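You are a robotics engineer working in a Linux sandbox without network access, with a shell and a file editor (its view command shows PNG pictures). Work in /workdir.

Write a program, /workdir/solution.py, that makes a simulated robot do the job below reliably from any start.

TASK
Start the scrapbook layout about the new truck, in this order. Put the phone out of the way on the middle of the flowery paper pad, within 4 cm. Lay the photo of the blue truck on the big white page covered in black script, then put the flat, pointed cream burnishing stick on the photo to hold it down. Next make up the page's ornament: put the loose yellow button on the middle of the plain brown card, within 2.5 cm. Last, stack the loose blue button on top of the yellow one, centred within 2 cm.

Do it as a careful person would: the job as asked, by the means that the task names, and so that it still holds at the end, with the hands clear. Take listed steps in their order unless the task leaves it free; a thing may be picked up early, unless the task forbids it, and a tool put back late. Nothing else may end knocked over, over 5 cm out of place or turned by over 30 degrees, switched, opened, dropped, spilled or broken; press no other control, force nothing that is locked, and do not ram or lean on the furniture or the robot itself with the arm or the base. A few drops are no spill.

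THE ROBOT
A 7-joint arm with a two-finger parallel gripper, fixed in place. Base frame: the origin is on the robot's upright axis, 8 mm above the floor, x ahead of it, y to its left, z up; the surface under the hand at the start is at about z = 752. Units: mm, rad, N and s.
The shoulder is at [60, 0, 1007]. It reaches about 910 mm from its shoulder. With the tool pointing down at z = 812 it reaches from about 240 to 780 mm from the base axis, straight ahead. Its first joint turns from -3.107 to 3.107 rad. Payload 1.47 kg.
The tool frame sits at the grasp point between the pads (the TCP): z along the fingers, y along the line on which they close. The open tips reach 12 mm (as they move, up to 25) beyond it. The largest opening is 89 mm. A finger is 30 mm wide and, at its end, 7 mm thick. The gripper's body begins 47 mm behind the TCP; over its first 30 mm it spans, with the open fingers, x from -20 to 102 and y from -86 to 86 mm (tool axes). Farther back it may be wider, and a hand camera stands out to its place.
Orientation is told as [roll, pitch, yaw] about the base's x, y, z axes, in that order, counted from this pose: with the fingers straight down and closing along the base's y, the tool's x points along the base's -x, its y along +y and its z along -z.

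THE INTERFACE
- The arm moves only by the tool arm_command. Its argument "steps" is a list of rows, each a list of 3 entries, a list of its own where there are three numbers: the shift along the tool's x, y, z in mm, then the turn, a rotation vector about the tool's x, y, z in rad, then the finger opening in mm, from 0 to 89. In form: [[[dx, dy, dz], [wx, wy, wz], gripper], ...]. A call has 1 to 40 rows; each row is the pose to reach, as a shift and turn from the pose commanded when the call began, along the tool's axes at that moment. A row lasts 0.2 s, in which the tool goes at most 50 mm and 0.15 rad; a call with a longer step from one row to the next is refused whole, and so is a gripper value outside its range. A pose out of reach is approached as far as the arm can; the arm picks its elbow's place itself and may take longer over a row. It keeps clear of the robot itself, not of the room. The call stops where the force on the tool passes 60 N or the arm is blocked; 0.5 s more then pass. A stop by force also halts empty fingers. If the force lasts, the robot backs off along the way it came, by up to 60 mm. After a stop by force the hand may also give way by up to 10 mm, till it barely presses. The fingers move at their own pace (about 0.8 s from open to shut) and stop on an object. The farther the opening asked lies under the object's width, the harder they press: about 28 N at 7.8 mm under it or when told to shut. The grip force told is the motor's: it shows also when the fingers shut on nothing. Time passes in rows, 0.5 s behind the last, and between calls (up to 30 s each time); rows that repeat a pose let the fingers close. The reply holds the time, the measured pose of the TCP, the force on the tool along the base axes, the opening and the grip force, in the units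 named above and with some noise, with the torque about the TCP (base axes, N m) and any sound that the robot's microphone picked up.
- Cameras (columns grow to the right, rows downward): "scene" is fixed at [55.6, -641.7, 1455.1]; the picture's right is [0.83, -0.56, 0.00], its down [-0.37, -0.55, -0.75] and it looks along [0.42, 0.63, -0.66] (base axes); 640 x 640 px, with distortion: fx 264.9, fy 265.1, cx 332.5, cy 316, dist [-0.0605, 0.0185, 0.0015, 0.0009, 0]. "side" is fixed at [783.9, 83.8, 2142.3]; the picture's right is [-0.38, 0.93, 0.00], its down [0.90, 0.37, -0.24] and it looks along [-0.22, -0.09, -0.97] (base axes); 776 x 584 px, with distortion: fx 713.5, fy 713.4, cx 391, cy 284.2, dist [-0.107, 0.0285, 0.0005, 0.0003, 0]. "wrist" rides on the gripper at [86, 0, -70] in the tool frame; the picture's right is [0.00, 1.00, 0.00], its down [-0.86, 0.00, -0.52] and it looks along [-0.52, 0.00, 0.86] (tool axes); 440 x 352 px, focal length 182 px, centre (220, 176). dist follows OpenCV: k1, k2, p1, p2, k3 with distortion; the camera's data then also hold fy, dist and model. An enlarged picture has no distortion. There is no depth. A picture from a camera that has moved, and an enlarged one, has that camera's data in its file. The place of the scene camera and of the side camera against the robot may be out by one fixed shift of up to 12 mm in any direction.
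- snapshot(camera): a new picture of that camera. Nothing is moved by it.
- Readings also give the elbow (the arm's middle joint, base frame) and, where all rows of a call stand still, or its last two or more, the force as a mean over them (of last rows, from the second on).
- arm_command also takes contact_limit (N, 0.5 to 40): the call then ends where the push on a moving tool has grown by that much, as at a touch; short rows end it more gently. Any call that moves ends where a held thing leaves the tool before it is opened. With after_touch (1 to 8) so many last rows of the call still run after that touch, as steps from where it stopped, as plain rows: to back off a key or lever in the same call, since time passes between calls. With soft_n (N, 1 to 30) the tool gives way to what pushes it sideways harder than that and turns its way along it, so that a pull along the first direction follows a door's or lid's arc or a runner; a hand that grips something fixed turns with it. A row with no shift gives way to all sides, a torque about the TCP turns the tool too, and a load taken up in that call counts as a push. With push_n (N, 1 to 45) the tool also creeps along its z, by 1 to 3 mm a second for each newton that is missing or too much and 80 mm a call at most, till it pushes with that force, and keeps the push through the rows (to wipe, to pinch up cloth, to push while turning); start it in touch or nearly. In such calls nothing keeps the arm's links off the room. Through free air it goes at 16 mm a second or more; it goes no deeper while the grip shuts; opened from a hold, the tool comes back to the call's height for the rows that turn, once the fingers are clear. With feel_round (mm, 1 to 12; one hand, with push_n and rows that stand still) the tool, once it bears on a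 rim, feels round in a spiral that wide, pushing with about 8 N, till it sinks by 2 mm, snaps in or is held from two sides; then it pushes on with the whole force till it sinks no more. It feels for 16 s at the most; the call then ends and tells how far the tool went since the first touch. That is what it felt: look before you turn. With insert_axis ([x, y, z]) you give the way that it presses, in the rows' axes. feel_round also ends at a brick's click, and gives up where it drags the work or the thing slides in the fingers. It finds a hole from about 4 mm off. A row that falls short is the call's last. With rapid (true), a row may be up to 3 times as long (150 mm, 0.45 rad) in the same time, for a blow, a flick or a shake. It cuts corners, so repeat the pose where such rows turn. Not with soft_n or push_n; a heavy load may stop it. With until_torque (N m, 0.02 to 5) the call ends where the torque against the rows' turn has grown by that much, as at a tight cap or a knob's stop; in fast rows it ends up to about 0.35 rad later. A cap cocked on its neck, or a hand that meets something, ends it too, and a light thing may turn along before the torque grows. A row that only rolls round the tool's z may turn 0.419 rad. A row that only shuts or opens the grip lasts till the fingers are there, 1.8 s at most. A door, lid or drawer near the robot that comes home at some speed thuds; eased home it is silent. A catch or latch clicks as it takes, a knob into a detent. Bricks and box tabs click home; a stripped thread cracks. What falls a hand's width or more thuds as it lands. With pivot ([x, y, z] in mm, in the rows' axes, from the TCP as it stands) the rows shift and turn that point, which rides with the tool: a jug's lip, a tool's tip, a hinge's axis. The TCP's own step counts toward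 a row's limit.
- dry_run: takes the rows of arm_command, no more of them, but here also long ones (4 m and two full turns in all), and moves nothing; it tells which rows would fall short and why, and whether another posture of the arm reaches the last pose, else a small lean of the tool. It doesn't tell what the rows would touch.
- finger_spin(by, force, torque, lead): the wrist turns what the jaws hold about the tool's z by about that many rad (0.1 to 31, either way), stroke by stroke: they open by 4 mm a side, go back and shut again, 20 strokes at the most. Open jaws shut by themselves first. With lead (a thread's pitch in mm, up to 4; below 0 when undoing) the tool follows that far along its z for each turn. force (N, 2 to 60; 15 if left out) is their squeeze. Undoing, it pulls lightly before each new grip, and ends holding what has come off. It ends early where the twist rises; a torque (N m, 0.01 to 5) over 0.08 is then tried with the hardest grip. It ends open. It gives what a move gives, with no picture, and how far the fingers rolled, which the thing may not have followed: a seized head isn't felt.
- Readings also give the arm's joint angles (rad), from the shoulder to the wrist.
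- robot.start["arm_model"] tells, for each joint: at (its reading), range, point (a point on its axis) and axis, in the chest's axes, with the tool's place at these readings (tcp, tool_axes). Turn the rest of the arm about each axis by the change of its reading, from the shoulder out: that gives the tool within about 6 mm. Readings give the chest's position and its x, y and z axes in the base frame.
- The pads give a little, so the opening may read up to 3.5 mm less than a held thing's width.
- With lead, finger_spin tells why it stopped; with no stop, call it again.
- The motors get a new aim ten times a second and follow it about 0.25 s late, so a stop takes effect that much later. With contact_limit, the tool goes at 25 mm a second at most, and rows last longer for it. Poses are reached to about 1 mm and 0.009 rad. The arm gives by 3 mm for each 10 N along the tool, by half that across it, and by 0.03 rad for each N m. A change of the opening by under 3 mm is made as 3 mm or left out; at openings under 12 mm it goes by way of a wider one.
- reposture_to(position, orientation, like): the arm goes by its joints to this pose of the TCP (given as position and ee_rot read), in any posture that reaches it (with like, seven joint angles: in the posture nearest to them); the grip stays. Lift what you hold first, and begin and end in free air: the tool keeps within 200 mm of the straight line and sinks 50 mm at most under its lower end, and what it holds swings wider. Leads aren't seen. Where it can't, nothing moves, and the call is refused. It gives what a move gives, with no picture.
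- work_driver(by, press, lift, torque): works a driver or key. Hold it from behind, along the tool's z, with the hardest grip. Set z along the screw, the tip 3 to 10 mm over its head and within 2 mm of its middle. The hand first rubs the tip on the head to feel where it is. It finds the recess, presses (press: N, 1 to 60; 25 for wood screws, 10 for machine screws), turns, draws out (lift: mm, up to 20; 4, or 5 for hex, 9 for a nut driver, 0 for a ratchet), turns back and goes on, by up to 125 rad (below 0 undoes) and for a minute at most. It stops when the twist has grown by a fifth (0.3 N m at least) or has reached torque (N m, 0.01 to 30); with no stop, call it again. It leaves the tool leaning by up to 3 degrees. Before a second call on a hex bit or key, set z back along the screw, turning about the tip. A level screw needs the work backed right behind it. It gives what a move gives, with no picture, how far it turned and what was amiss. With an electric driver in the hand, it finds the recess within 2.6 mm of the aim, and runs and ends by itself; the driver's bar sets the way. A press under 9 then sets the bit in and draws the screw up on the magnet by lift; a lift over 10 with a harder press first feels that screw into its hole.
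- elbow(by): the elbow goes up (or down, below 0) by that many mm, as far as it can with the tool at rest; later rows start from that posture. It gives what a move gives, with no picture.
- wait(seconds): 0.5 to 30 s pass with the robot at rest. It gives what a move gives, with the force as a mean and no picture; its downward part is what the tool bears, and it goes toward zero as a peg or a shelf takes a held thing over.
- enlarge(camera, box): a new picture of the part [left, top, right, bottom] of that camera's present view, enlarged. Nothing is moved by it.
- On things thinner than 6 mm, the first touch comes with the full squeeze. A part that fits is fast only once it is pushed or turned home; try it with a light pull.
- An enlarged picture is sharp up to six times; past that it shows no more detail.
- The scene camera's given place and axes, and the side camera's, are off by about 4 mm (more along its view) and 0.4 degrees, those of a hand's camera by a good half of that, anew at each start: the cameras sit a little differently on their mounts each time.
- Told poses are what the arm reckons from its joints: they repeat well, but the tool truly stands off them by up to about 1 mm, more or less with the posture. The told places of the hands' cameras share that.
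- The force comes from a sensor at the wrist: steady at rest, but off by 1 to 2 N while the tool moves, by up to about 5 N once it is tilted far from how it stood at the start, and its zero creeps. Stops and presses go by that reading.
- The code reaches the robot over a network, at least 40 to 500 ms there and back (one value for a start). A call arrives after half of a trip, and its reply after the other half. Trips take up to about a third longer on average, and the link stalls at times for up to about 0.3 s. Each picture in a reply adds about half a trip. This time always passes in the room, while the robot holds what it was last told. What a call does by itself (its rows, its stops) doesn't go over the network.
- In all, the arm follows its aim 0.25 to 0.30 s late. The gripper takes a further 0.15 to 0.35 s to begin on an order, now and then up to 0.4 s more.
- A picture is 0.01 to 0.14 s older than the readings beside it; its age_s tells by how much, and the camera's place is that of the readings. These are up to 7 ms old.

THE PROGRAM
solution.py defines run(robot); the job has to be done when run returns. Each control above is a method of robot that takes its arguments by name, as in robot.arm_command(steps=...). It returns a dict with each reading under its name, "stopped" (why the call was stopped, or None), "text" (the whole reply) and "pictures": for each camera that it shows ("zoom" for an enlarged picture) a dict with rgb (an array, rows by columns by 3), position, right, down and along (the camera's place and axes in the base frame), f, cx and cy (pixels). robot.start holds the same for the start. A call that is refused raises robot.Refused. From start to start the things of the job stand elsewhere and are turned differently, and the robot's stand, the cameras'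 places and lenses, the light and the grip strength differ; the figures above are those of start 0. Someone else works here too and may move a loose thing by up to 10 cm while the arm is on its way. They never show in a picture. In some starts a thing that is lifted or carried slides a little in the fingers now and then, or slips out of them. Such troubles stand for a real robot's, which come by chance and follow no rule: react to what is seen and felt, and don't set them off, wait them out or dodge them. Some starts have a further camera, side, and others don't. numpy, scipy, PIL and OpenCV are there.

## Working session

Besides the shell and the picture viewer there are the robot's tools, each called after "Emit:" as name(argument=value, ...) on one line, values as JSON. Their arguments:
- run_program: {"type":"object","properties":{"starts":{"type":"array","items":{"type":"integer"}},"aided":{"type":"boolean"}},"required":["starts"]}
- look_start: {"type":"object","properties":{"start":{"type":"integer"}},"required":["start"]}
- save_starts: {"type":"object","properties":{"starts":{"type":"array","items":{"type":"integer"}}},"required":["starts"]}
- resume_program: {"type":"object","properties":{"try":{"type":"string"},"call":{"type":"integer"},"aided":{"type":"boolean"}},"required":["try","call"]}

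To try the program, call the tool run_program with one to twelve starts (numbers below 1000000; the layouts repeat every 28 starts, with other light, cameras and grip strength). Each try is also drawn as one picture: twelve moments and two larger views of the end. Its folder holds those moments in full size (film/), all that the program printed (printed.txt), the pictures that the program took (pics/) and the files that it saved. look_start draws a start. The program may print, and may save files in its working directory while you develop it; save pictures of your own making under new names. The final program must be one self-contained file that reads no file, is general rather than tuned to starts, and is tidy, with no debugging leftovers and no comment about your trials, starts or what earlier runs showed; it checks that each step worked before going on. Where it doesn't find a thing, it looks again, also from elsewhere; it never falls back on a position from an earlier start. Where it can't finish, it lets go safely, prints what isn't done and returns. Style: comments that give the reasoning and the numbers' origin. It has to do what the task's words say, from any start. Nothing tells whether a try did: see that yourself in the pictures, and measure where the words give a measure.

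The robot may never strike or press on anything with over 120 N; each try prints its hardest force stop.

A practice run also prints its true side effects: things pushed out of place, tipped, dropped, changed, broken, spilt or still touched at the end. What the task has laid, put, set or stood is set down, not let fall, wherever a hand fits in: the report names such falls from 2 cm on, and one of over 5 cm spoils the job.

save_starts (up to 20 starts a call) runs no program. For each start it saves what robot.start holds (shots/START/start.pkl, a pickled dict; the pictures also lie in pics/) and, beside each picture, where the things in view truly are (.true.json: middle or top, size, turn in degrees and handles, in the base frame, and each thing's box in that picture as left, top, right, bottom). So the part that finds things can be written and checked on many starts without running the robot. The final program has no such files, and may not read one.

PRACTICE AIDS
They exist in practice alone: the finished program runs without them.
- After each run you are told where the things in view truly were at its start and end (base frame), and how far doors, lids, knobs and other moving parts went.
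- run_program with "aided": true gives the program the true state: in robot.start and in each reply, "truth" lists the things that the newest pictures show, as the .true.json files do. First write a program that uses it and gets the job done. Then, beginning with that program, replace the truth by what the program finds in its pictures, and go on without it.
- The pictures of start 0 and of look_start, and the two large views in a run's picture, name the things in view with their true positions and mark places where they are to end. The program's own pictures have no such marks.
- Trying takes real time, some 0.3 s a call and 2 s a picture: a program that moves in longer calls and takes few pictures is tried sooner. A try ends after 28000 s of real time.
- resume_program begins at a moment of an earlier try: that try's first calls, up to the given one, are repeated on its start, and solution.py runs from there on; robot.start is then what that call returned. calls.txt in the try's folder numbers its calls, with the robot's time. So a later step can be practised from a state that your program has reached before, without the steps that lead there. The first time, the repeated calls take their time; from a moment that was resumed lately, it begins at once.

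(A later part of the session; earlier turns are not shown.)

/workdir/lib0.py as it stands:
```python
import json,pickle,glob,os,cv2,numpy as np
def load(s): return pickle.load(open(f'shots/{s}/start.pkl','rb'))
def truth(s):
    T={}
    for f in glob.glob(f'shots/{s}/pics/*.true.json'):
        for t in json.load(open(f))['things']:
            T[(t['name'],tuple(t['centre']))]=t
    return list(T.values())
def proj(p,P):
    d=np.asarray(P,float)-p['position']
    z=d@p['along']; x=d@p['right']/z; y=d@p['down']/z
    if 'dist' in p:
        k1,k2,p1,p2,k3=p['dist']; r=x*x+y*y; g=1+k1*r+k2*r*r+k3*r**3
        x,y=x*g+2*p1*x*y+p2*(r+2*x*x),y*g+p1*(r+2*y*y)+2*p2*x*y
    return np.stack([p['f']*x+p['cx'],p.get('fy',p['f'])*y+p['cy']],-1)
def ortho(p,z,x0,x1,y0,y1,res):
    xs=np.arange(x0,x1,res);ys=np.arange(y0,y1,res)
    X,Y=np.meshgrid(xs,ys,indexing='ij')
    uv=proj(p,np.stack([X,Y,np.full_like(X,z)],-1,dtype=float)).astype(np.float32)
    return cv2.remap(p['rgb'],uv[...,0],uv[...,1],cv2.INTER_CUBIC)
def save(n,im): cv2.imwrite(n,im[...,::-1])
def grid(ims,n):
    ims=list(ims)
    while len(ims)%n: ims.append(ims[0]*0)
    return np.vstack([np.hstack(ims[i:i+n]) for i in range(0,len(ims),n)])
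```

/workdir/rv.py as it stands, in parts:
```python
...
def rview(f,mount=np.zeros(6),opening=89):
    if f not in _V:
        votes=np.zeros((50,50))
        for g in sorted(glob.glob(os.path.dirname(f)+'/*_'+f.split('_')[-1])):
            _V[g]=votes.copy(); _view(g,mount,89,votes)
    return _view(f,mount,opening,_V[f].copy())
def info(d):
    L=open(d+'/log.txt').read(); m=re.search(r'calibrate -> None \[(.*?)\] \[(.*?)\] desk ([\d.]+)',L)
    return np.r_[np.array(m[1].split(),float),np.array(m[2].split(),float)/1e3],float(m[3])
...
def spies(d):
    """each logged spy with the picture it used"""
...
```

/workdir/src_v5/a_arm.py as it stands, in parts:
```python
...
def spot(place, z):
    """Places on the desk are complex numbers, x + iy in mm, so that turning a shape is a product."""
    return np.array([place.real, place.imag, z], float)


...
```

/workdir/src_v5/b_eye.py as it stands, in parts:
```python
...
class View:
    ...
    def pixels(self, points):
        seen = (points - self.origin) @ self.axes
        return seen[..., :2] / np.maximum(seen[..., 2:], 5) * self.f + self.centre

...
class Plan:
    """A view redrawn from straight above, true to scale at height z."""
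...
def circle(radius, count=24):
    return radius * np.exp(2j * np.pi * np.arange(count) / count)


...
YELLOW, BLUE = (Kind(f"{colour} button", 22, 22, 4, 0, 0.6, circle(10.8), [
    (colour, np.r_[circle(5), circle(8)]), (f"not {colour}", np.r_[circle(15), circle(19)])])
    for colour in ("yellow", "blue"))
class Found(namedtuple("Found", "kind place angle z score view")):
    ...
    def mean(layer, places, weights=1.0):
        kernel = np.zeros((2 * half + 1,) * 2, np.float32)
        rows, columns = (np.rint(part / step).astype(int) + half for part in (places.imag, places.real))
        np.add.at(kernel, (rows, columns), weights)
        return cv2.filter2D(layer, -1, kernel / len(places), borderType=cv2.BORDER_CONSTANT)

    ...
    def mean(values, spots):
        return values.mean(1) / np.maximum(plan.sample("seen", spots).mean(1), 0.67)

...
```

```bash
cd /workdir && cat src/b_eye.py; cat rv.py; cat t29.py; ls runs/045_start79/pics | grep png | tr '\n' ' '
```

```text
def blur(image, sigma):
    return cv2.GaussianBlur(image, (0, 0), sigma)


def ramp(value, low, high):
    """0 at low, 1 at high, straight between: a soft threshold."""
    return np.clip((value - low) / (high - low), 0, 1)


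def box_corners(xs, ys, zs):
    return np.array([[x, y, z] for x in xs for y in ys for z in zs], float)


def desk_colour(logs, clear, votes):
    """The desk's tint, a reddish grey, is the commonest among the smooth, bright parts of a camera's pictures. Each
    picture adds its votes to those of the earlier ones, since a close view may show little or none of the desk."""
    smooth = blur(logs, 2)
    light = smooth.mean(2)
    rough = blur(np.abs(light - blur(light, 4)), 3)
    tint = smooth - smooth[..., [1]]
    plain = clear & (rough < 0.012) & (light > np.median(light[clear]) - 0.3)
    fresh, reds, blues = np.histogram2d(*tint[plain].T[::2], bins=votes.shape, range=[[-0.1, 0.4], [-0.25, 0.25]])
    votes += fresh
    i, j = np.unravel_index(blur(votes, 1.5).argmax(), votes.shape)
    usual = np.array([reds[i], 0, blues[j]], np.float32)
    desk = plain & (np.abs(tint - usual).max(2) < 0.05)
    return np.median(smooth[desk], axis=0) if desk.sum() > 1000 else usual + np.percentile(smooth[clear, 1], 70)


class View:
    """A picture of the wrist camera. mount: the camera's shift and turn off its told place, in its own axes."""

    def __init__(self, picture, mount, hand, opening, votes):
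        self.rgb, self.f, self.centre = picture["rgb"], picture["f"], np.array([picture["cx"], picture["cy"]])
        self.told = np.array(picture["position"]), np.array([picture[k] for k in ("right", "down", "along")]).T
        self.remount(mount)
        self.clear = np.ones(self.rgb.shape[:2], np.uint8)
        for corners in hand_solids(opening):
            self.hide(hand.to_base(corners))
        # Exposure and colour cast differ between pictures, so colours are told as logarithms of their ratio
        # to the desk's. A shadow then changes little but the lightness.
        logs = np.log(self.rgb.astype(np.float32) + 6)
        self.logs = logs - desk_colour(logs, self.clear > 0, votes)

    def remount(self, mount):
        self.origin, self.axes = self.told[0] + self.told[1] @ mount[:3], self.told[1] @ turn(mount[3:6])

    def hide(self, points):
        self.clear = cv2.fillConvexPoly(self.clear.copy(), cv2.convexHull(self.pixels(points).astype(np.int32)), 0)

    def pixels(self, points):
        seen = (points - self.origin) @ self.axes
        return seen[..., :2] / np.maximum(seen[..., 2:], 5) * self.f + self.centre

    def ground(self, pixels, z):
        rays = np.c_[(pixels - self.centre) / self.f, np.ones(len(pixels))] @ self.axes.T
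        return self.origin + rays * (z - self.origin[2]) / np.minimum(rays[:, 2:], -0.05)


def hand_solids(opening):
    """Boxes round the gripper's body, links and fingers, in tool axes: what hides the desk from the camera."""
    solids = [box_corners((-40, 24), (-120, 120), (-70, -46))]
    for side in (-1, 1):
        inner = opening / 2 - 1
        solids.append(box_corners((-16, 16), (side * inner, side * (inner + 14)), (-30, tip_length(opening) + 1)))
        solids.append(box_corners((-18, 16), (side * (inner - 8), side * (inner + 30)), (-55, -26)))
    return solids


class Plan:
    """A view redrawn from straight above, true to scale at height z."""

    def __init__(self, view, middle, z, half, step):
        self.step, self.corner, self.cues = step, middle - half * (1 + 1j), {}
        across = np.arange(0, 2 * half, step)
        self.places = self.corner + across + 1j * across[:, None]
        pixels = view.pixels(np.dstack([self.places.real, self.places.imag, np.full(self.places.shape, z)]))
        pixels = pixels.astype(np.float32)
        self.valid = cv2.remap(view.clear, pixels, None, cv2.INTER_NEAREST).astype(np.float32)
        logs = cv2.remap(view.logs, pixels, None, cv2.INTER_LINEAR, borderMode=cv2.BORDER_REPLICATE)
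        red, green, blue = np.moveaxis(logs, 2, 0)
        self.light, self.red, self.blue = (red + green + blue) / 3, red - green, blue - green

    def detail(self, image, size):
        """The mean contrast of details smaller than about size mm."""
        return blur(np.abs(image - blur(image, size / self.step)), size / self.step)

    def motley(self):
        """How much the colour varies. Black ink is too dark for a steady one, hence the allowance for contrast."""
        return self.detail(self.red, 5) + self.detail(self.blue, 5) - 0.25 * self.detail(self.light, 5)

    def tangle(self):
        """The slope of the lightness the way that it is least: none at a mere edge, much among letters."""
        down, across = np.gradient(blur(self.light, 0.9), self.step)
        xx, yy, xy = (blur(product, 3 / self.step) for product in (across ** 2, down ** 2, across * down))
        return np.sqrt(np.abs(xx + yy - np.hypot(xx - yy, 2 * xy)) / 2)

    def edges(self, power):
        """Edges as two layers, the cosine and sine of twice their normal's angle, so that it doesn't matter which
        side is the lighter and texture cancels out. With power 1 all that stand out of the grain count alike."""
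        field, energy = 0, 0
        for layer in (self.light, 2 * self.red, 2 * self.blue):
            down, across = np.gradient(blur(layer, 0.9), self.step)
            field = field + np.dstack([across ** 2 - down ** 2, 2 * across * down])
            energy = energy + across ** 2 + down ** 2
        grain = (0.012 / self.step) ** 2
        return blur(field, 0.7) / (blur(energy, 0.7)[..., None] + grain) ** power

    def cue(self, name):
        if name not in self.cues:
            layer = 1 - CUES[name[4:]](self) if name.startswith("not ") else CUES[name](self)
            self.cues[name] = (layer * (self.valid if layer.ndim == 2 else self.valid[..., None])).astype(np.float32)
        return self.cues[name]

    def sample(self, name, places):
        where = (np.atleast_2d(places) - self.corner) / self.step
        return cv2.remap(self.cue(name), np.float32(where.real), np.float32(where.imag), cv2.INTER_LINEAR)


# How well each spot fits a description, 0 to 1. Against the desk (light, red, blue) the things read about: the phone's
# glass (-3, -, -), sky (-0.2, -0.3, 0.2), trees (-1.3, -0.5, -0.9), card (-0.5, 0.17, -0.35), stick (0, -0.06, -0.06),
# yellow button (-0.6, 0.1, -1.5), blue button (-1, -0.6, 0.7). The ramps leave room for shade and glare.
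CUES = {
    "seen": lambda p: p.valid,
    "edges": lambda p: p.edges(1),
    "crisp edges": lambda p: p.edges(0.6),
    "black": lambda p: ramp(p.light, -1.0, -2.0),
    "sky": lambda p: ramp(p.blue, 0.02, 0.12) * ramp(p.red, -0.12, -0.22),
    "trees": lambda p: ramp(p.red, -0.12, -0.3) * ramp(p.blue, -0.2, -0.45),
    "brown": lambda p: ramp(p.red - p.blue, 0.15, 0.28) * ramp(p.blue, -0.08, -0.18) * ramp(p.red, -0.02, 0.04),
    "cream": lambda p: (ramp(p.light, -1.3, -0.7) * ramp(np.hypot(p.red + 0.06, p.blue + 0.06), 0.3, 0.15)
                        * ramp(p.detail(p.light, 1.5), 0.07, 0.03)),
    "backdrop": lambda p: 0.7 + 0.3 * ramp(np.hypot(p.red, p.blue), 0.08, 0.04),  # mostly, not always, the bare desk
    "smooth": lambda p: ramp(p.detail(p.light, 2), 0.07, 0.03),
    "letters": lambda p: ramp(p.tangle(), 0.015, 0.035),
    "yellow": lambda p: ramp(p.blue, -0.45, -0.85) * ramp(np.abs(p.red - 0.08), 0.4, 0.25),
    "blue": lambda p: ramp(p.blue, 0.15, 0.35) * ramp(p.blue - p.red, 0.35, 0.7) * ramp(p.light, -2.7, -2.2),
    "clutter": lambda p: np.max([ramp(np.hypot(*np.gradient(blur(p.light, 1))), 0.025, 0.07),  # no bare or shaded desk
                                 ramp(p.light, -1.2, -1.8), ramp(np.hypot(p.red, p.blue), 0.2, 0.35)], axis=0),
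    "flowers": lambda p: (ramp(p.motley(), 0.015, 0.045) * ramp(p.light, -1.2, -0.7)
                          * ramp(np.abs(blur(p.red, 10 / p.step) + 0.04), 0.2, 0.12)),
    "script": lambda p: (ramp(p.detail(p.light, 5), 0.025, 0.055) * ramp(blur(p.light, 3 / p.step), -2.0, -1.2)
                         * ramp(p.motley(), 0.09, 0.045)),
}


def patch(u0, u1, v0, v1, count=9):
    return (np.linspace(u0, u1, count) + 1j * np.linspace(v0, v1, count)[:, None]).ravel()


def rectangle(length, width):
    return np.array([1, 1, -1, -1]) * length / 2 + np.array([-1j, 1j, 1j, -1j]) * width / 2


def circle(radius, count=24):
    return radius * np.exp(2j * np.pi * np.arange(count) / count)


def along(corners, count=120):
    """Evenly spaced places round a polygon, and the direction of its side at each."""
    sides = np.roll(corners, -1) - corners
    starts = np.r_[0, np.cumsum(np.abs(sides))]
    run = (np.arange(count) + 0.5) * starts[-1] / count
    side = np.searchsorted(starts, run) - 1
    heading = sides[side] / np.abs(sides[side])
    return corners[side] + heading * (run - starts[side]), heading


def frame(length, width, *margins):
    return np.concatenate([along(rectangle(length + 2 * m, width + 2 * m), 60)[0] for m in margins])


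# A kind of thing: its size in mm (the long side is its own x), how often it repeats in a full turn (0: round),
# the score that it must reach (about midway between its own and its look-alikes'), the outline of its top, and
# zones that should each show a cue.
Kind = namedtuple("Kind", "name length width height symmetry bar outline zones")

PAGE = Kind("page", 305, 305, 0, 4, 0.6, None, [
    ("script", patch(-130, 130, -130, 130, 15)), ("script", frame(305, 305, -8, -18)),
    ("not script", frame(305, 305, 12, 20))])
PHONE = Kind("phone", 164, 81, 11, 2, 0.35, rectangle(155, 71.5), [  # the outline is that of the glass
    ("black", patch(45, 64, -30, 30)), ("black", patch(-64, -45, -30, 30)), ("not black", patch(-28, 28, -30, 30)),
    ("not black", frame(164, 81, 6, 12))])
PAD = Kind("paper pad", 153, 153, 7, 4, 0.3, rectangle(153, 153), [
    ("flowers", frame(153, 153, -10, -20, -30)), ("not flowers", frame(153, 153, 18, 24))])
PHOTO = Kind("photo", 152, 102, 0, 1, 0.35, rectangle(152, 102), [
    ("sky", patch(-72, 72, 24, 47)), ("trees", np.r_[patch(24, 70, 0, 13), patch(-70, -34, 0, 13)])])
STICK_OUTLINE = np.array([73, 50 + 11j, -68 + 11j, -73 + 6j, -73 - 6j, -68 - 11j, 50 - 11j])
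STICK = Kind("stick", 146, 22, 6, 1, 0.54, STICK_OUTLINE, [
    ("cream", patch(-64, 48, -4, 4)), ("backdrop", np.r_[patch(-60, 70, 17, 21), patch(-60, 70, -21, -17)])])
CARD = Kind("card", 102, 76, 0, 2, 0.55, rectangle(102, 76), [
    ("brown", frame(102, 76, -5, -12, -20)), ("smooth", frame(102, 76, -10, -18)),
    ("not brown", frame(102, 76, 6, 12))])
YELLOW, BLUE = (Kind(f"{colour} button", 22, 22, 4, 0, 0.6, circle(10.8), [
    (colour, np.r_[circle(5), circle(8)]), (f"not {colour}", np.r_[circle(15), circle(19)])])
    for colour in ("yellow", "blue"))


class Found(namedtuple("Found", "kind place angle z score view")):
    """A sighting of a thing, made on the assumption that its top is at height z."""

    @property
    def slope(self):
        """How the line of sight moves over the desk for each mm of height."""
        return (place_of(self.view.origin) - self.place) / (self.view.origin[2] - self.z)

    def covers(self, places, margin):
        own = (places - self.place) * np.exp(-1j * self.angle)
        if not self.kind.symmetry:
            return np.abs(own) < self.kind.width / 2 + margin
        return (np.abs(own.real) < self.kind.length / 2 + margin) & (np.abs(own.imag) < self.kind.width / 2 + margin)

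    def at_height(self, z):
        return self._replace(place=self.place + self.slope * (z - self.z), z=z)


def rough_fits(plan, kind, middle, reach):
    """The best three places and angles, by sliding the kind's zones and outline over the plan at each angle."""
    shrink = max(1, round(kind.width / 20 / plan.step))
    step = shrink * plan.step
    size = len(plan.valid) // shrink
    whole = np.s_[:size * shrink, :size * shrink]
    layers = {name: cv2.resize(plan.cue(name)[whole], (size, size), interpolation=cv2.INTER_AREA)
              for name in ["edges"] + [name for name, _ in kind.zones]}
    cells = plan.places[::shrink, ::shrink][:size, :size] + (step - plan.step) * (0.5 + 0.5j)
    half = int((np.hypot(kind.length, kind.width) / 2 + 30) / step)

    def mean(layer, places, weights=1.0):
        kernel = np.zeros((2 * half + 1,) * 2, np.float32)
        rows, columns = (np.rint(part / step).astype(int) + half for part in (places.imag, places.real))
        np.add.at(kernel, (rows, columns), weights)
        return cv2.filter2D(layer, -1, kernel / len(places), borderType=cv2.BORDER_CONSTANT)

    angles = np.arange(0, 2 * np.pi / kind.symmetry, 7 * step / kind.length) if kind.symmetry else [0.0]
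    best, best_angle = np.zeros((size, size)), np.zeros((size, size))
    for angle in angles:
        spin = np.exp(1j * angle)
        score = np.prod([mean(layers[name], zone * spin) for name, zone in kind.zones], axis=0)
        if kind.outline is not None:
            places, sides = along(kind.outline * spin)
            cosines, sines = cv2.split(layers["edges"])
            edge = -mean(cosines, places, np.real(sides ** 2)) - mean(sines, places, np.imag(sides ** 2))
            score *= np.maximum(edge, 0) + 0.05
        best_angle[score > best] = angle
        best = np.maximum(best, score)
    best, fits = best * (np.abs(cells - middle) < reach), []
    while best.any() and len(fits) < 3:
        row, column = np.unravel_index(best.argmax(), best.shape)
        fits.append((cells[row, column], best_angle[row, column]))
        cv2.circle(best, (int(column), int(row)), int(kind.length / 2 / step), 0, -1)
    return fits, step


def fit_score(plan, kind, places, angles, edges="edges"):
    """How well the kind fits at each place and angle: the product of its zones' and its outline's means over what is
    in sight. Sight of less than two thirds of any of them counts against it."""
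    spins = np.exp(1j * angles)[:, None]

    def mean(values, spots):
        return values.mean(1) / np.maximum(plan.sample("seen", spots).mean(1), 0.67)

    score = 1
    for name, zone in kind.zones:
        spots = places[:, None] + zone * spins
        score = score * mean(plan.sample(name, spots), spots)
    if kind.outline is not None:
        outline, sides = along(kind.outline)
        spots = places[:, None] + outline * spins
        field = plan.sample(edges, spots)
        support = -((field[..., 0] - 1j * field[..., 1]) * (sides * spins) ** 2).real
        if kind is STICK and edges == "edges":  # on the page it has hardly an edge, but the letters end at it
            inward = 1j * sides * spins
            border = plan.sample("cream", spots + 5 * inward) * plan.sample("letters", spots - 5 * inward)
            support = np.maximum(support, border)
        score = score * np.maximum(mean(support, spots), 0)
        if kind is STICK:  # any two parallel edges would fit it, but for its ends
            point = outline.real > 0.37 * kind.length
            for end in (point & (outline.imag > 0), point & (outline.imag < 0), outline.real < -0.47 * kind.length):
                score = score * (0.6 + 0.4 * ramp(mean(support[:, end], spots[:, end]), 0.2, 0.7))
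    return score


def refine(plan, kind, place, angle, step):
    """Searches a shrinking grid of shifts and turns round a rough fit."""
    grid = np.stack(np.meshgrid(*[np.arange(-2, 3)] * 3), -1).reshape(-1, 3)
    for level in range(6):
        size = step / 1.7 ** level
        places = place + size * np.exp(1j * angle) * (grid[:, 0] * np.sqrt(kind.length / kind.width) + 1j * grid[:, 1])
        angles = angle + size * grid[:, 2] * 2 / kind.length * bool(kind.symmetry)
        best = fit_score(plan, kind, places, angles, "edges" if level < 2 else "crisp edges").argmax()
        place, angle = places[best], angles[best]
    return place, angle, float(fit_score(plan, kind, np.array([place]), np.array([angle]))[0])


def detect(view, kind, z, middle, reach, step):
    """The best fits of a kind whose top is at height z, within reach of the middle."""
    # A button's rim is rounded, so its outline is seen at half its height.
    plan = Plan(view, middle, z if kind.symmetry else z - kind.height / 2, reach + kind.length / 2 + 25, step)
    fits, coarse = rough_fits(plan, kind, middle, reach)
    flips = (0, np.pi) if kind.symmetry == 1 else (0,)
    found = [refine(plan, kind, place, angle + flip, coarse) for place, angle in fits for flip in flips]
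    return [Found(kind, place, angle, z, score, view) for place, angle, score in found]
# load a run's pictures as Views
import json,glob,os,re,sys
exec(''.join(open(f'src/{n}.py').read() for n in ('a_arm','b_eye','c_look','d_job')))
from lib0 import save,grid
def pic(f):
    p=json.load(open(f[:-4]+'.json')); p['rgb']=cv2.imread(f)[...,::-1].copy(); return p
def cam(p): return np.array(p['position']),np.array([p[k] for k in ('right','down','along')]).T
CT=np.array([[0,1,0],[-.857,0,-.515],[-.515,0,.857]]).T
_V={}
def _view(f,mount,opening,votes):
    p=pic(f); o,A=cam(p); ax=A@CT.T
    return View(p,mount,Pose.from_axes(o-ax@[86,0,-70],ax),opening,votes)
def rview(f,mount=np.zeros(6),opening=89):
    if f not in _V:
        votes=np.zeros((50,50))
        for g in sorted(glob.glob(os.path.dirname(f)+'/*_'+f.split('_')[-1])):
            _V[g]=votes.copy(); _view(g,mount,89,votes)
    return _view(f,mount,opening,_V[f].copy())
def info(d):
    L=open(d+'/log.txt').read(); m=re.search(r'calibrate -> None \[(.*?)\] \[(.*?)\] desk ([\d.]+)',L)
    return np.r_[np.array(m[1].split(),float),np.array(m[2].split(),float)/1e3],float(m[3])
def gray(a,lo=0,hi=1): return np.repeat((np.clip((a-lo)/(hi-lo),0,1)*255).astype(np.uint8)[...,None],3,2)
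NAMES={'page':'script scrapbook page','phone':'phone','paper pad':'paper pad','photo':'truck photo','stick':'paper burnisher','card':'kraft card'}
def first_truth(d):
    T={}
    for m in re.finditer(r'^#(\d+) +truth (.*?) \[(.*?)\]',open(d+'/log.txt').read(),re.M):
        T.setdefault(m[2],[]).append(complex(*eval(m[3])[:2]))
    return T
def surveys():
    import dl
    for s in dl.SS:
        d=dl.data(s); V=[]; votes=np.zeros((50,50))
        for e in d['D'][:6]:
            p=e['pic']; o,A=cam(p); ax=A@CT.T; V.append(View(p,np.zeros(6),Pose.from_axes(o-ax@[86,0,-70],ax),89,votes))
        T={}
        for t in d['T']: T.setdefault(t['name'],[]).append(complex(*t['centre'][:2]))
        yield f'd{s}',V,dl.get(d,'script scrapbook page')[0]['centre'][2],T
    for d in sorted(glob.glob('runs/*')):
        F=sorted(glob.glob(d+'/pics/*_wrist.png'))[1:7]
        if len(F)<6 or not os.path.exists(d+'/log.txt') or 'calibrate' not in open(d+'/log.txt').read(): continue
        m,z=info(d); yield d[5:],[rview(f,m) for f in F],z,first_truth(d)
class FakeArm:
    def polar(s,p): return np.hypot(p[0]-60,p[1]),0
def eye_of(V,z):
    e=Eye.__new__(Eye); e.survey_views=V; e.desk=z; e.arm=FakeArm(); return e
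def spies(d):
    """each logged spy with the picture it used"""
    calls=[l.split() for l in open(d+'/calls.txt') if l[0].isdigit()]
    N=[int(c[0]) for c in calls if c[3] in('snapshot','enlarge')]
    F=sorted(f for f in glob.glob(d+'/pics/*.png') if '/000_' not in f)
    if len(F)!=len(N): return
    F=dict(zip(N,F)); K={k.name:k for k in (PAGE,PAD,PHONE,PHOTO,STICK,CARD,YELLOW,BLUE)}
    for m in re.finditer(r'^#(\d+) spy (.*?) (-?\d+),(-?\d+) (\d+) \[(.*?)\]( *)-> <.* (-?[\d.]+),(-?[\d.]+) a.* s(\d\.\d+)>',open(d+'/log.txt').read(),re.M):
        n=max(k for k in F if k<=int(m[1]))
        yield dict(n=n,f=F[n],kind=K[m[2]],place=complex(int(m[3]),int(m[4])),reach=int(m[5]),rests=tuple(map(float,m[6].split())),under=len(m[7])>1,got=complex(float(m[8]),float(m[9])),score=float(m[10]))
from rv import *
d='runs/036_start42'; m,z=info(d)
F=[f for f in sorted(glob.glob(d+'/pics/*_wrist.png'))[1:] if '332_' not in f]
tiles=[]
for i,f in enumerate(F):
    v=rview(f,m)
    for kind,p in ((YELLOW,704-49j),(BLUE,782+178j)):
        u=v.pixels(spot(p,z+2))
        if 0<u[0]<440 and 0<u[1]<352:
            r=detect(v,kind,z+4,p,20,2.0); s=max([x.score for x in r],default=0)
            mid=place_of(v.ground(v.centre[None]*[1,.85],z)[0])
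            full=detect(v,kind,z+4,mid,400,2.0)
            print(i//6,f[-13:],kind.name,u.round(),v.clear[int(u[1]),int(u[0])],f'{s:.2f}',f'{abs(p-mid):.0f}',[f'{x.place:.0f} {x.score:.2f}' for x in full])
            c=cv2.getRectSubPix(v.rgb,(60,60),tuple(map(float,u))); c=cv2.resize(c,(180,180),interpolation=cv2.INTER_CUBIC)
            cv2.putText(c,f[-13:-10]+f' {s:.2f}',(2,14),0,.5,(255,255,0),1); tiles.append(c)
while len(tiles)%7: tiles.append(tiles[0]*0)
cv2.imwrite('v/b42.png',np.vstack([np.hstack(tiles[i:i+7]) for i in range(0,len(tiles),7)])[...,::-1])
000_scene.png 000_side.png 000_wrist.png 003_wrist.png 006_wrist.png 009_wrist.png 011_wrist.png 014_wrist.png 016_wrist.png 019_zoom.png 021_zoom.png 025_zoom.png 029_zoom.png 032_zoom.png 037_zoom.png 040_zoom.png 044_zoom.png 064_zoom.png 067_zoom.png 069_zoom.png 073_zoom.png 094_zoom.png 097_zoom.png 101_zoom.png 119_zoom.png 122_zoom.png 124_zoom.png 126_zoom.png 130_wrist.png 132_wrist.png 134_wrist.png 136_wrist.png 138_wrist.png 141_wrist.png 143_zoom.png 146_zoom.png 156_zoom.png 158_zoom.png 162_wrist.png 164_wrist.png 166_wrist.png 168_wrist.png 170_wrist.png 173_wrist.png 175_zoom.png 177_zoom.png 180_wrist.png 183_wrist.png 185_wrist.png 187_wrist.png 189_wrist.png 191_wrist.png 193_zoom.png 196_zoom.png 198_zoom.png 200_zoom.png 203_wrist.png 205_wrist.png 208_wrist.png 210_wrist.png 212_wrist.png 214_wrist.png 216_zoom.png 218_zoom.png 222_wrist.png 224_wrist.png 226_wrist.png 228_wrist.png 230_wrist.png 232_wrist.png 234_zoom.png 237_zoom.png 
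```

```bash
cd /workdir && cat src/a_arm.py; cat src/z_dev.py; cat mk.sh; cat ed.py
```

```text
"""Starts the scrapbook layout: phone on the pad, photo on the page, stick on the photo, two buttons on the card.

The wrist camera surveys the desk and is calibrated on the page's script. Each thing is found by fitting its outline
and colours to the pictures, looked at again just before the grip, carried low and set down by touch. A step counts as
done only once a new picture shows it so; otherwise it is taken up again from wherever the thing now lies.

Lengths are in mm, angles in rad and forces in N, in the base frame unless said otherwise.
"""
import copy
import functools
import itertools
from collections import Counter, namedtuple

import cv2
import numpy as np
from scipy.optimize import least_squares
from scipy.spatial.transform import Rotation

UP = np.array([0.0, 0.0, 1.0])
OPEN = 89.0


def wrap(angle):
    return (angle + np.pi) % (2 * np.pi) - np.pi


def unit(angle):
    return np.array([np.cos(angle), np.sin(angle), 0.0])


def at(point, z):
    return np.array([point[0], point[1], z], float)


def spot(place, z):
    """Places on the desk are complex numbers, x + iy in mm, so that turning a shape is a product."""
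    return np.array([place.real, place.imag, z], float)


def place_of(point):
    return complex(point[0], point[1])


def turn(vector):
    return cv2.Rodrigues(np.asarray(vector, float))[0]


def tip_length(opening):
    """How far the fingertips stand beyond the TCP. They swing on 54.6 mm links and are longest, 25.2 mm,
    at an opening of 18 mm (fitted to touches on a table at seven openings)."""
    return 25.2 - 54.6 + np.sqrt(54.6 ** 2 - (opening / 2 - 9) ** 2)


class Pose(namedtuple("Pose", "point heading lean")):
    """A TCP pose. heading: the bearing of the camera's side of the upright hand. lean: a level vector, the way
    that the fingers point off the vertical, its length being the angle."""

    @property
    def axes(self):
        return turn(np.cross(self.lean, UP)) @ turn(self.heading * UP) @ np.diag([1.0, -1.0, -1.0])

    @staticmethod
    def from_axes(point, axes):
        sideways = at(axes[:, 2], 0)
        size = np.linalg.norm(sideways)
        lean = sideways * np.arctan2(size, -axes[2, 2]) / max(size, 1e-9)
        upright = turn(np.cross(UP, lean)) @ axes
        return Pose(np.array(point, float), np.arctan2(upright[1, 0], upright[0, 0]), lean)

    def shifted(self, by):
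        return self._replace(point=self.point + by)

    def backed(self, by):
        return self.shifted(-by * self.axes[:, 2])

    def to_base(self, points):
        return self.point + points @ self.axes.T

    def to_tool(self, points):
        return (points - self.point) @ self.axes

    def turned(self, angle, place):
        """Turned about the upright line through the place."""
        spin, pivot = turn(angle * UP), spot(place, 0)
        return Pose(pivot + spin @ (self.point - pivot), self.heading + angle, spin @ self.lean)

    def lowest(self, opening):
        """The height of the fingertips' lowest corner. They are 30 mm wide and 7 mm thick."""
        slope = self.axes[2]
        return self.point[2] + tip_length(opening) * slope[2] - 15 * abs(slope[0]) - (opening / 2 + 7) * abs(slope[1])

    def standing(self, z, opening):
        """Raised or lowered till that corner is at height z."""
        return self.shifted((z - self.lowest(opening)) * UP)


class Arm:
    """The arm's moves in the base frame, and what it can reach."""

    TOLD_ZERO = np.diag([-1.0, 1.0, -1.0])  # the tool's axes at roll = pitch = yaw = 0

    def __init__(self, robot):
        self.robot, self.reply, self.opening = robot, robot.start, OPEN
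        model = robot.start["arm_model"]
        chest, origin = np.array(robot.start["chest axes"]).T, np.array(robot.start["chest position"])
        self.zero, self.limits = np.array(model["at"]), np.array(model["range"])
        self.joint_points = np.array(model["point"]) @ chest.T + origin
        self.joint_axes = np.array(model["axis"]) @ chest.T
        self.tool = chest @ model["tcp"] + origin, chest @ np.array(model["tool_axes"]).T
        self.shoulder = at(self.joint_points[0], 0)

    @property
    def pose(self):
        axes = Rotation.from_euler("xyz", self.reply["ee_rot"]).as_matrix() @ self.TOLD_ZERO
        return Pose.from_axes(self.reply["position"], axes)

    @property
    def width(self):
        return self.reply["gripper_width"]

    @property
    def holding(self):
        """Empty jaws end at most 0.4 mm wider than they were told; the photo keeps them 1.7 mm apart."""
        return self.width > self.opening + 1

    def polar(self, point):
        """Distance and bearing from the first joint's axis."""
        x, y = np.asarray(point[:2]) - self.shoulder[:2]
        return np.hypot(x, y), np.arctan2(y, x)

    def forward(self, joints):
        """The TCP's place and axes at these joint angles, and a point on each joint's axis with its direction."""
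        rotation, shift, points, axes = np.eye(3), np.zeros(3), [], []
        for point, axis, angle in zip(self.joint_points, self.joint_axes, joints - self.zero):
            points.append(rotation @ point + shift)
            axes.append(rotation @ axis)
            step = turn(axis * angle)
            shift = shift + rotation @ (point - step @ point)
            rotation = rotation @ step
        return rotation @ self.tool[0] + shift, rotation @ self.tool[1], np.array(points), np.array(axes)

    def posture(self, pose):
        """Joint angles for the pose with the elbow straight up (third joint at 0), or None if there are none."""
        bearing = self.polar(pose.point)[1]
        joints = np.array([bearing, 0.4, 0, 2.0, 0, 0.9, wrap(bearing - pose.heading)])
        free, goal = [0, 1, 3, 4, 5, 6], pose.axes
        for _ in range(40):
            point, axes, points, hinges = self.forward(joints)
            error = np.r_[(pose.point - point) / 300, cv2.Rodrigues(goal @ axes.T)[0].ravel()]
            if np.linalg.norm(error) < 1e-3:
                return joints
            jacobian = np.vstack([np.cross(hinges, point - points).T / 300, hinges.T])[:, free]
            step = jacobian.T @ np.linalg.solve(jacobian @ jacobian.T + 5e-4 * np.eye(6), error)
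            joints[free] += step * min(1, 0.4 / np.abs(step).max())
        return None

    def reaches(self, pose):
        """True where the pose leaves some room to each joint's stop, to the stretched elbow (0.4 rad) and to the
        straight wrist (0 rad), near which small moves need large turns."""
        joints = self.posture(pose)
        if joints is None or joints[3] < 0.65 or joints[5] < 0.2 or abs(joints[6]) > 2.8:
            return False
        return bool(np.all((joints > self.limits[:, 0] + 0.02) & (joints < self.limits[:, 1] - 0.02)))

    def backed_to(self, pose, z):
        """The pose backed along the tool up to height z, or as near to it as the arm reaches."""
        way = max(0, (z - pose.point[2]) / -pose.axes[2, 2])
        return next(filter(self.reaches, (pose.backed(share * way) for share in (1, 0.8, 0.6, 0.4, 0.2))), pose)

    def unwind(self, pose):
        """Goes by the joints to the elbow-up posture. Only for poses high over the desk."""
        angles = Rotation.from_matrix(pose.axes @ self.TOLD_ZERO).as_euler("xyz")
        try:
            self.reply = self.robot.reposture_to(position=pose.point.tolist(), orientation=angles.tolist(),
                                                 like=self.posture(pose).tolist())
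        except self.robot.Refused:
            self.move(pose)

    def path(self, start, goal, stride, level=True):
        """Poses up to the goal, eased at both ends. The way curves round the shoulder, and the heading is counted
        from the outward bearing, so that the last joint never has to cross its stop, which faces the base. The lean
        turns with the bearing, which keeps it in reach, or with the heading, which keeps a held thing level."""
        def chart(pose):
            radius, bearing = self.polar(pose.point)
            swing = wrap(pose.heading - bearing)
            return np.r_[radius, bearing, pose.point[2], swing, turn(-(bearing + level * swing) * UP) @ pose.lean]

        first, last = chart(start), chart(goal)
        change = last - first
        length = np.linalg.norm(change[:3] * [1, max(first[0], last[0]), 1])
        angle = abs(change[1] + change[3]) + np.linalg.norm(change[4:]) + abs(change[1]) * 0.5
        # A row may turn by 0.15 rad, and the easing makes the middle rows 1.3 times as long as the mean.
        count = int(np.ceil(1.3 * max(length / stride, angle / 0.14, 0.1)))
        share = np.arange(1, count + 1) / count
        share -= 0.3 * np.sin(2 * np.pi * share) / (2 * np.pi)
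        return [Pose(at(self.shoulder + radius * unit(bearing), z), bearing + swing,
                     turn((bearing + level * swing) * UP) @ lean)
                for radius, bearing, z, swing, *lean in first + share[:, None] * change]

    def move(self, goal, opening=None, stride=45.0, **options):
        """Moves to the goal by at most stride mm a row. Returns why the move stopped early, or None."""
        if opening is not None:
            self.opening = float(opening)
        return self.follow(self.path(self.pose, goal, stride, level=False), **options)

    def follow(self, poses, **options):
        """Passes through the poses. Returns why the arm stopped early, or None. A call takes 40 rows; the next one
        repeats the last of them, so that what the arm has fallen short by doesn't lengthen a full stride."""
        for first in range(0, max(1, len(poses) - 1), 39):
            here = self.pose
            rows = [[here.to_tool(pose.point).tolist(),
                     Rotation.from_matrix(here.axes.T @ pose.axes).as_rotvec().tolist(),
                     self.opening] for pose in poses[first:first + 40]]
            self.reply = self.robot.arm_command(steps=rows, **options)
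            if self.reply["stopped"]:
                return self.reply["stopped"]
        return None

    def jaws(self, opening):
        self.opening = float(opening)
        self.reply = self.robot.arm_command(steps=[[[0, 0, 0], [0, 0, 0], self.opening]] * 3)

    def touch(self, pose, force=2.0):
        """Goes along the tool to the pose and up to 12 mm beyond, till something is felt. The last 6 mm before it are
        crept, since a stop comes 0.25 s late and the arm presses 3 N harder for each mm. The wrist's sensor wavers
        by up to 2 N in motion, so a touch that comes early is tried again with twice the force."""
        if self.move(pose.backed(6), stride=5, contact_limit=force + 1):
            if self.move(pose.backed(6), stride=1.5, contact_limit=2 * force):
                return
        self.move(pose.backed(-12), stride=1.3, contact_limit=force)


# ---- development logging (not part of the final file)
import time as _time
_run = run
def _fmt(v):
    if isinstance(v, Found): return f"<{v.kind.name} {v.place.real:.1f},{v.place.imag:.1f} a{np.degrees(v.angle):.0f} z{v.z:.1f} s{v.score:.2f}>"
    if isinstance(v, Kind): return v.name
    if isinstance(v, Step): return "step " + v.kind.name
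    if isinstance(v, Pose): return f"P({v.point[0]:.0f},{v.point[1]:.0f},{v.point[2]:.1f} h{v.heading:.2f} l{v.lean[0]:.2f},{v.lean[1]:.2f})"
    if isinstance(v, Grip): return f"G({_fmt(v.pose)} c{v.cost:.2f})"
    if isinstance(v, (complex, np.complexfloating)): return f"{v.real:.0f},{v.imag:.0f}"
    if isinstance(v, (float, np.floating)): return f"{v:.1f}"
    if isinstance(v, (list, tuple, np.ndarray)): return "[" + " ".join(map(_fmt, v)) + "]"
    if isinstance(v, (View, Plan)): return ""
    return str(v)[:60]
_LOG = open("log.txt", "w")
_N = [0]
def _say(*a): print(f"#{_N[0]}", *a, file=_LOG, flush=True)
def _wrap(cls, name, extra=None):
    f = getattr(cls, name, None)
    if f is None: return
    def g(self, *a, **k):
        r = f(self, *a, **k)
        _say(name, *map(_fmt, a), "->", _fmt(r), extra(self) if extra else "")
        return r
    setattr(cls, name, g)
for _n in ("spy", "leads", "in_hand"): _wrap(Eye, _n)
_wrap(Eye, "calibrate", lambda e: f"{np.round(e.mount[:3],1)} {np.round(e.mount[3:]*1e3,1)} desk {e.desk:.1f}")
_wrap(Eye, "survey")
_wrap(Arm, "touch", lambda a: f"at {_fmt(a.pose)} low {a.pose.lowest(a.width):.1f} w {a.width}")
_wrap(Arm, "jaws")
for _n in ("take", "carry", "work", "draw_photo", "lay_photo", "let_go", "choose_pinch", "choose_grip", "miss", "straddles"): _wrap(Job, _n)
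_cw = Job.choose_way
def _way(self, found, hand, goal, rise):
    w = _cw(self, found, hand, goal, rise)
    _say("way", found.kind.name, *["%d" % (p.point[2] - hand.point[2]) for p in w]); return w
Job.choose_way = _way
_move = Arm.move
def _mv(self, goal, *a, **k):
    r = _move(self, goal, *a, **k); e = np.linalg.norm(self.pose.point - goal.point)
    if (r and "changed by" not in r) or (not r and e > 2.5): _say("MOVE", _fmt(goal), r, f"err {e:.1f}", self.reply["joint angles"], self.width)
    return r
Arm.move = _mv
class _Spy:
    def __init__(s, r): s._r = r; s._t = {}
    def __getattr__(s, n):
        v = getattr(s._r, n)
        if n in ("start", "Refused"): return v
        def f(*a, **k):
            o = v(*a, **k); _N[0] += 1
            if "passed its limit" in (o.get("stopped") or ""): _say("MOVE FORCE", o["stopped"][:80])
            for t in o.get("truth", []) or []:
                if t["name"] in ("phone", "paper pad", "truck photo", "paper burnisher", "kraft card", "button", "script scrapbook page", "eraser"):
                    L = s._t.setdefault(t["name"], [])
                    if not any(np.abs(np.array(t["centre"]) - c).max() < 1.5 for c in L):
                        L.append(np.array(t["centre"])); _say("   truth", t["name"], t["centre"], t.get("yaw", ""), t.get("tilt", ""))
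            return o
        return f
def run(robot):
    t0 = _time.process_time()
    try: _run(_Spy(robot))
    finally: _say("cpu", round(_time.process_time() - t0))
#!/bin/sh
cat src/a_arm.py src/b_eye.py src/c_look.py src/d_job.py > solution.py
[ "$1" = final ] || cat src/z_dev.py >> solution.py
[ -n "$2" ] && cat "$2" >> solution.py
python -m py_compile solution.py
def edit(f,*pairs):
    s=open(f).read()
    for a,b in zip(pairs[::2],pairs[1::2]):
        assert s.count(a)==1,(s.count(a),a)
        s=s.replace(a,b)
    open(f,'w').write(s)
def between(f,a,b,new):
    s=open(f).read(); i=s.index(a); j=s.index(b,i) if b else len(s)
    open(f,'w').write(s[:i]+new+s[j:])
```

```bash
cd /workdir && export OMP_NUM_THREADS=1 && cat > t40.py <<'E'
from rv import *
d='runs/045_start79'; m,z=info(d)
tiles=[]
for s in spies(d):
    if s['kind'] is not YELLOW: continue
    v=rview(s['f'],m)
    p=793+63j if s['n']<118 else 864-3j
    if abs(s['place']-p)>150: continue
    u=v.pixels(spot(p,z+2))
    pl=Plan(v,p,z+2,30,1.0)
    k=np.abs(pl.places-p); ring=(k>4)&(k<9)
    d3=v.origin-spot(p,z)
    print(s['n'],s['f'][-12:],s['score'],'cam',d3.round(),'tilt %.2f'%np.arctan2(np.hypot(*d3[:2]),d3[2]),'l %.2f r %.2f b %.2f'%(pl.light[ring].mean(),pl.red[ring].mean(),pl.blue[ring].mean()))
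    c=v.rgb.copy(); cv2.circle(c,tuple(map(int,u)),40,(255,0,0),1)
    c=cv2.resize(c,(330,264)); cv2.putText(c,f"{s['n']} {s['score']}",(2,14),0,.5,(255,0,0),1); tiles.append(c)
while len(tiles)%4: tiles.append(tiles[0]*0)
cv2.imwrite('v/y79.png',np.vstack([np.hstack(tiles[i:i+4]) for i in range(0,len(tiles),4)])[...,::-1])
E
python t40.py
```

```text
97 124_zoom.png 0.65 cam [  0.  -2. 311.] tilt 0.01 l -0.40 r 0.05 b -0.73
99 126_zoom.png 0.0 cam [-55. -80. 312.] tilt 0.30 l -0.09 r -0.03 b -0.21
114 143_zoom.png 0.72 cam [ -0.   2. 311.] tilt 0.01 l -0.40 r 0.06 b -0.76
117 146_zoom.png 0.96 cam [ 81.   1. 162.] tilt 0.47 l -0.69 r 0.06 b -1.72
126 156_zoom.png 0.94 cam [-72.  67. 313.] tilt 0.30 l -0.50 r 0.07 b -1.05
128 158_zoom.png 0.0 cam [-62. -75. 313.] tilt 0.30 l 0.01 r -0.06 b 0.03
143 175_zoom.png 0.52 cam [  1.   1. 311.] tilt 0.01 l -0.35 r 0.05 b -0.67
145 177_zoom.png 0.0 cam [-63. -75. 313.] tilt 0.30 l 0.01 r -0.06 b 0.03
160 193_zoom.png 0.54 cam [  1.   3. 311.] tilt 0.01 l -0.35 r 0.05 b -0.67
162 196_zoom.png 0.0 cam [-63. -75. 312.] tilt 0.30 l 0.01 r -0.06 b 0.03
181 216_zoom.png 0.53 cam [  1.   3. 314.] tilt 0.01 l -0.36 r 0.05 b -0.67
183 218_zoom.png 0.0 cam [-62. -74. 311.] tilt 0.30 l 0.00 r -0.06 b 0.03
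198 234_zoom.png 0.49 cam [  1.   1. 310.] tilt 0.00 l -0.35 r 0.05 b -0.65
200 237_zoom.png 0.0 cam [-62. -75. 312.] tilt 0.30 l 0.00 r -0.06 b 0.03
```

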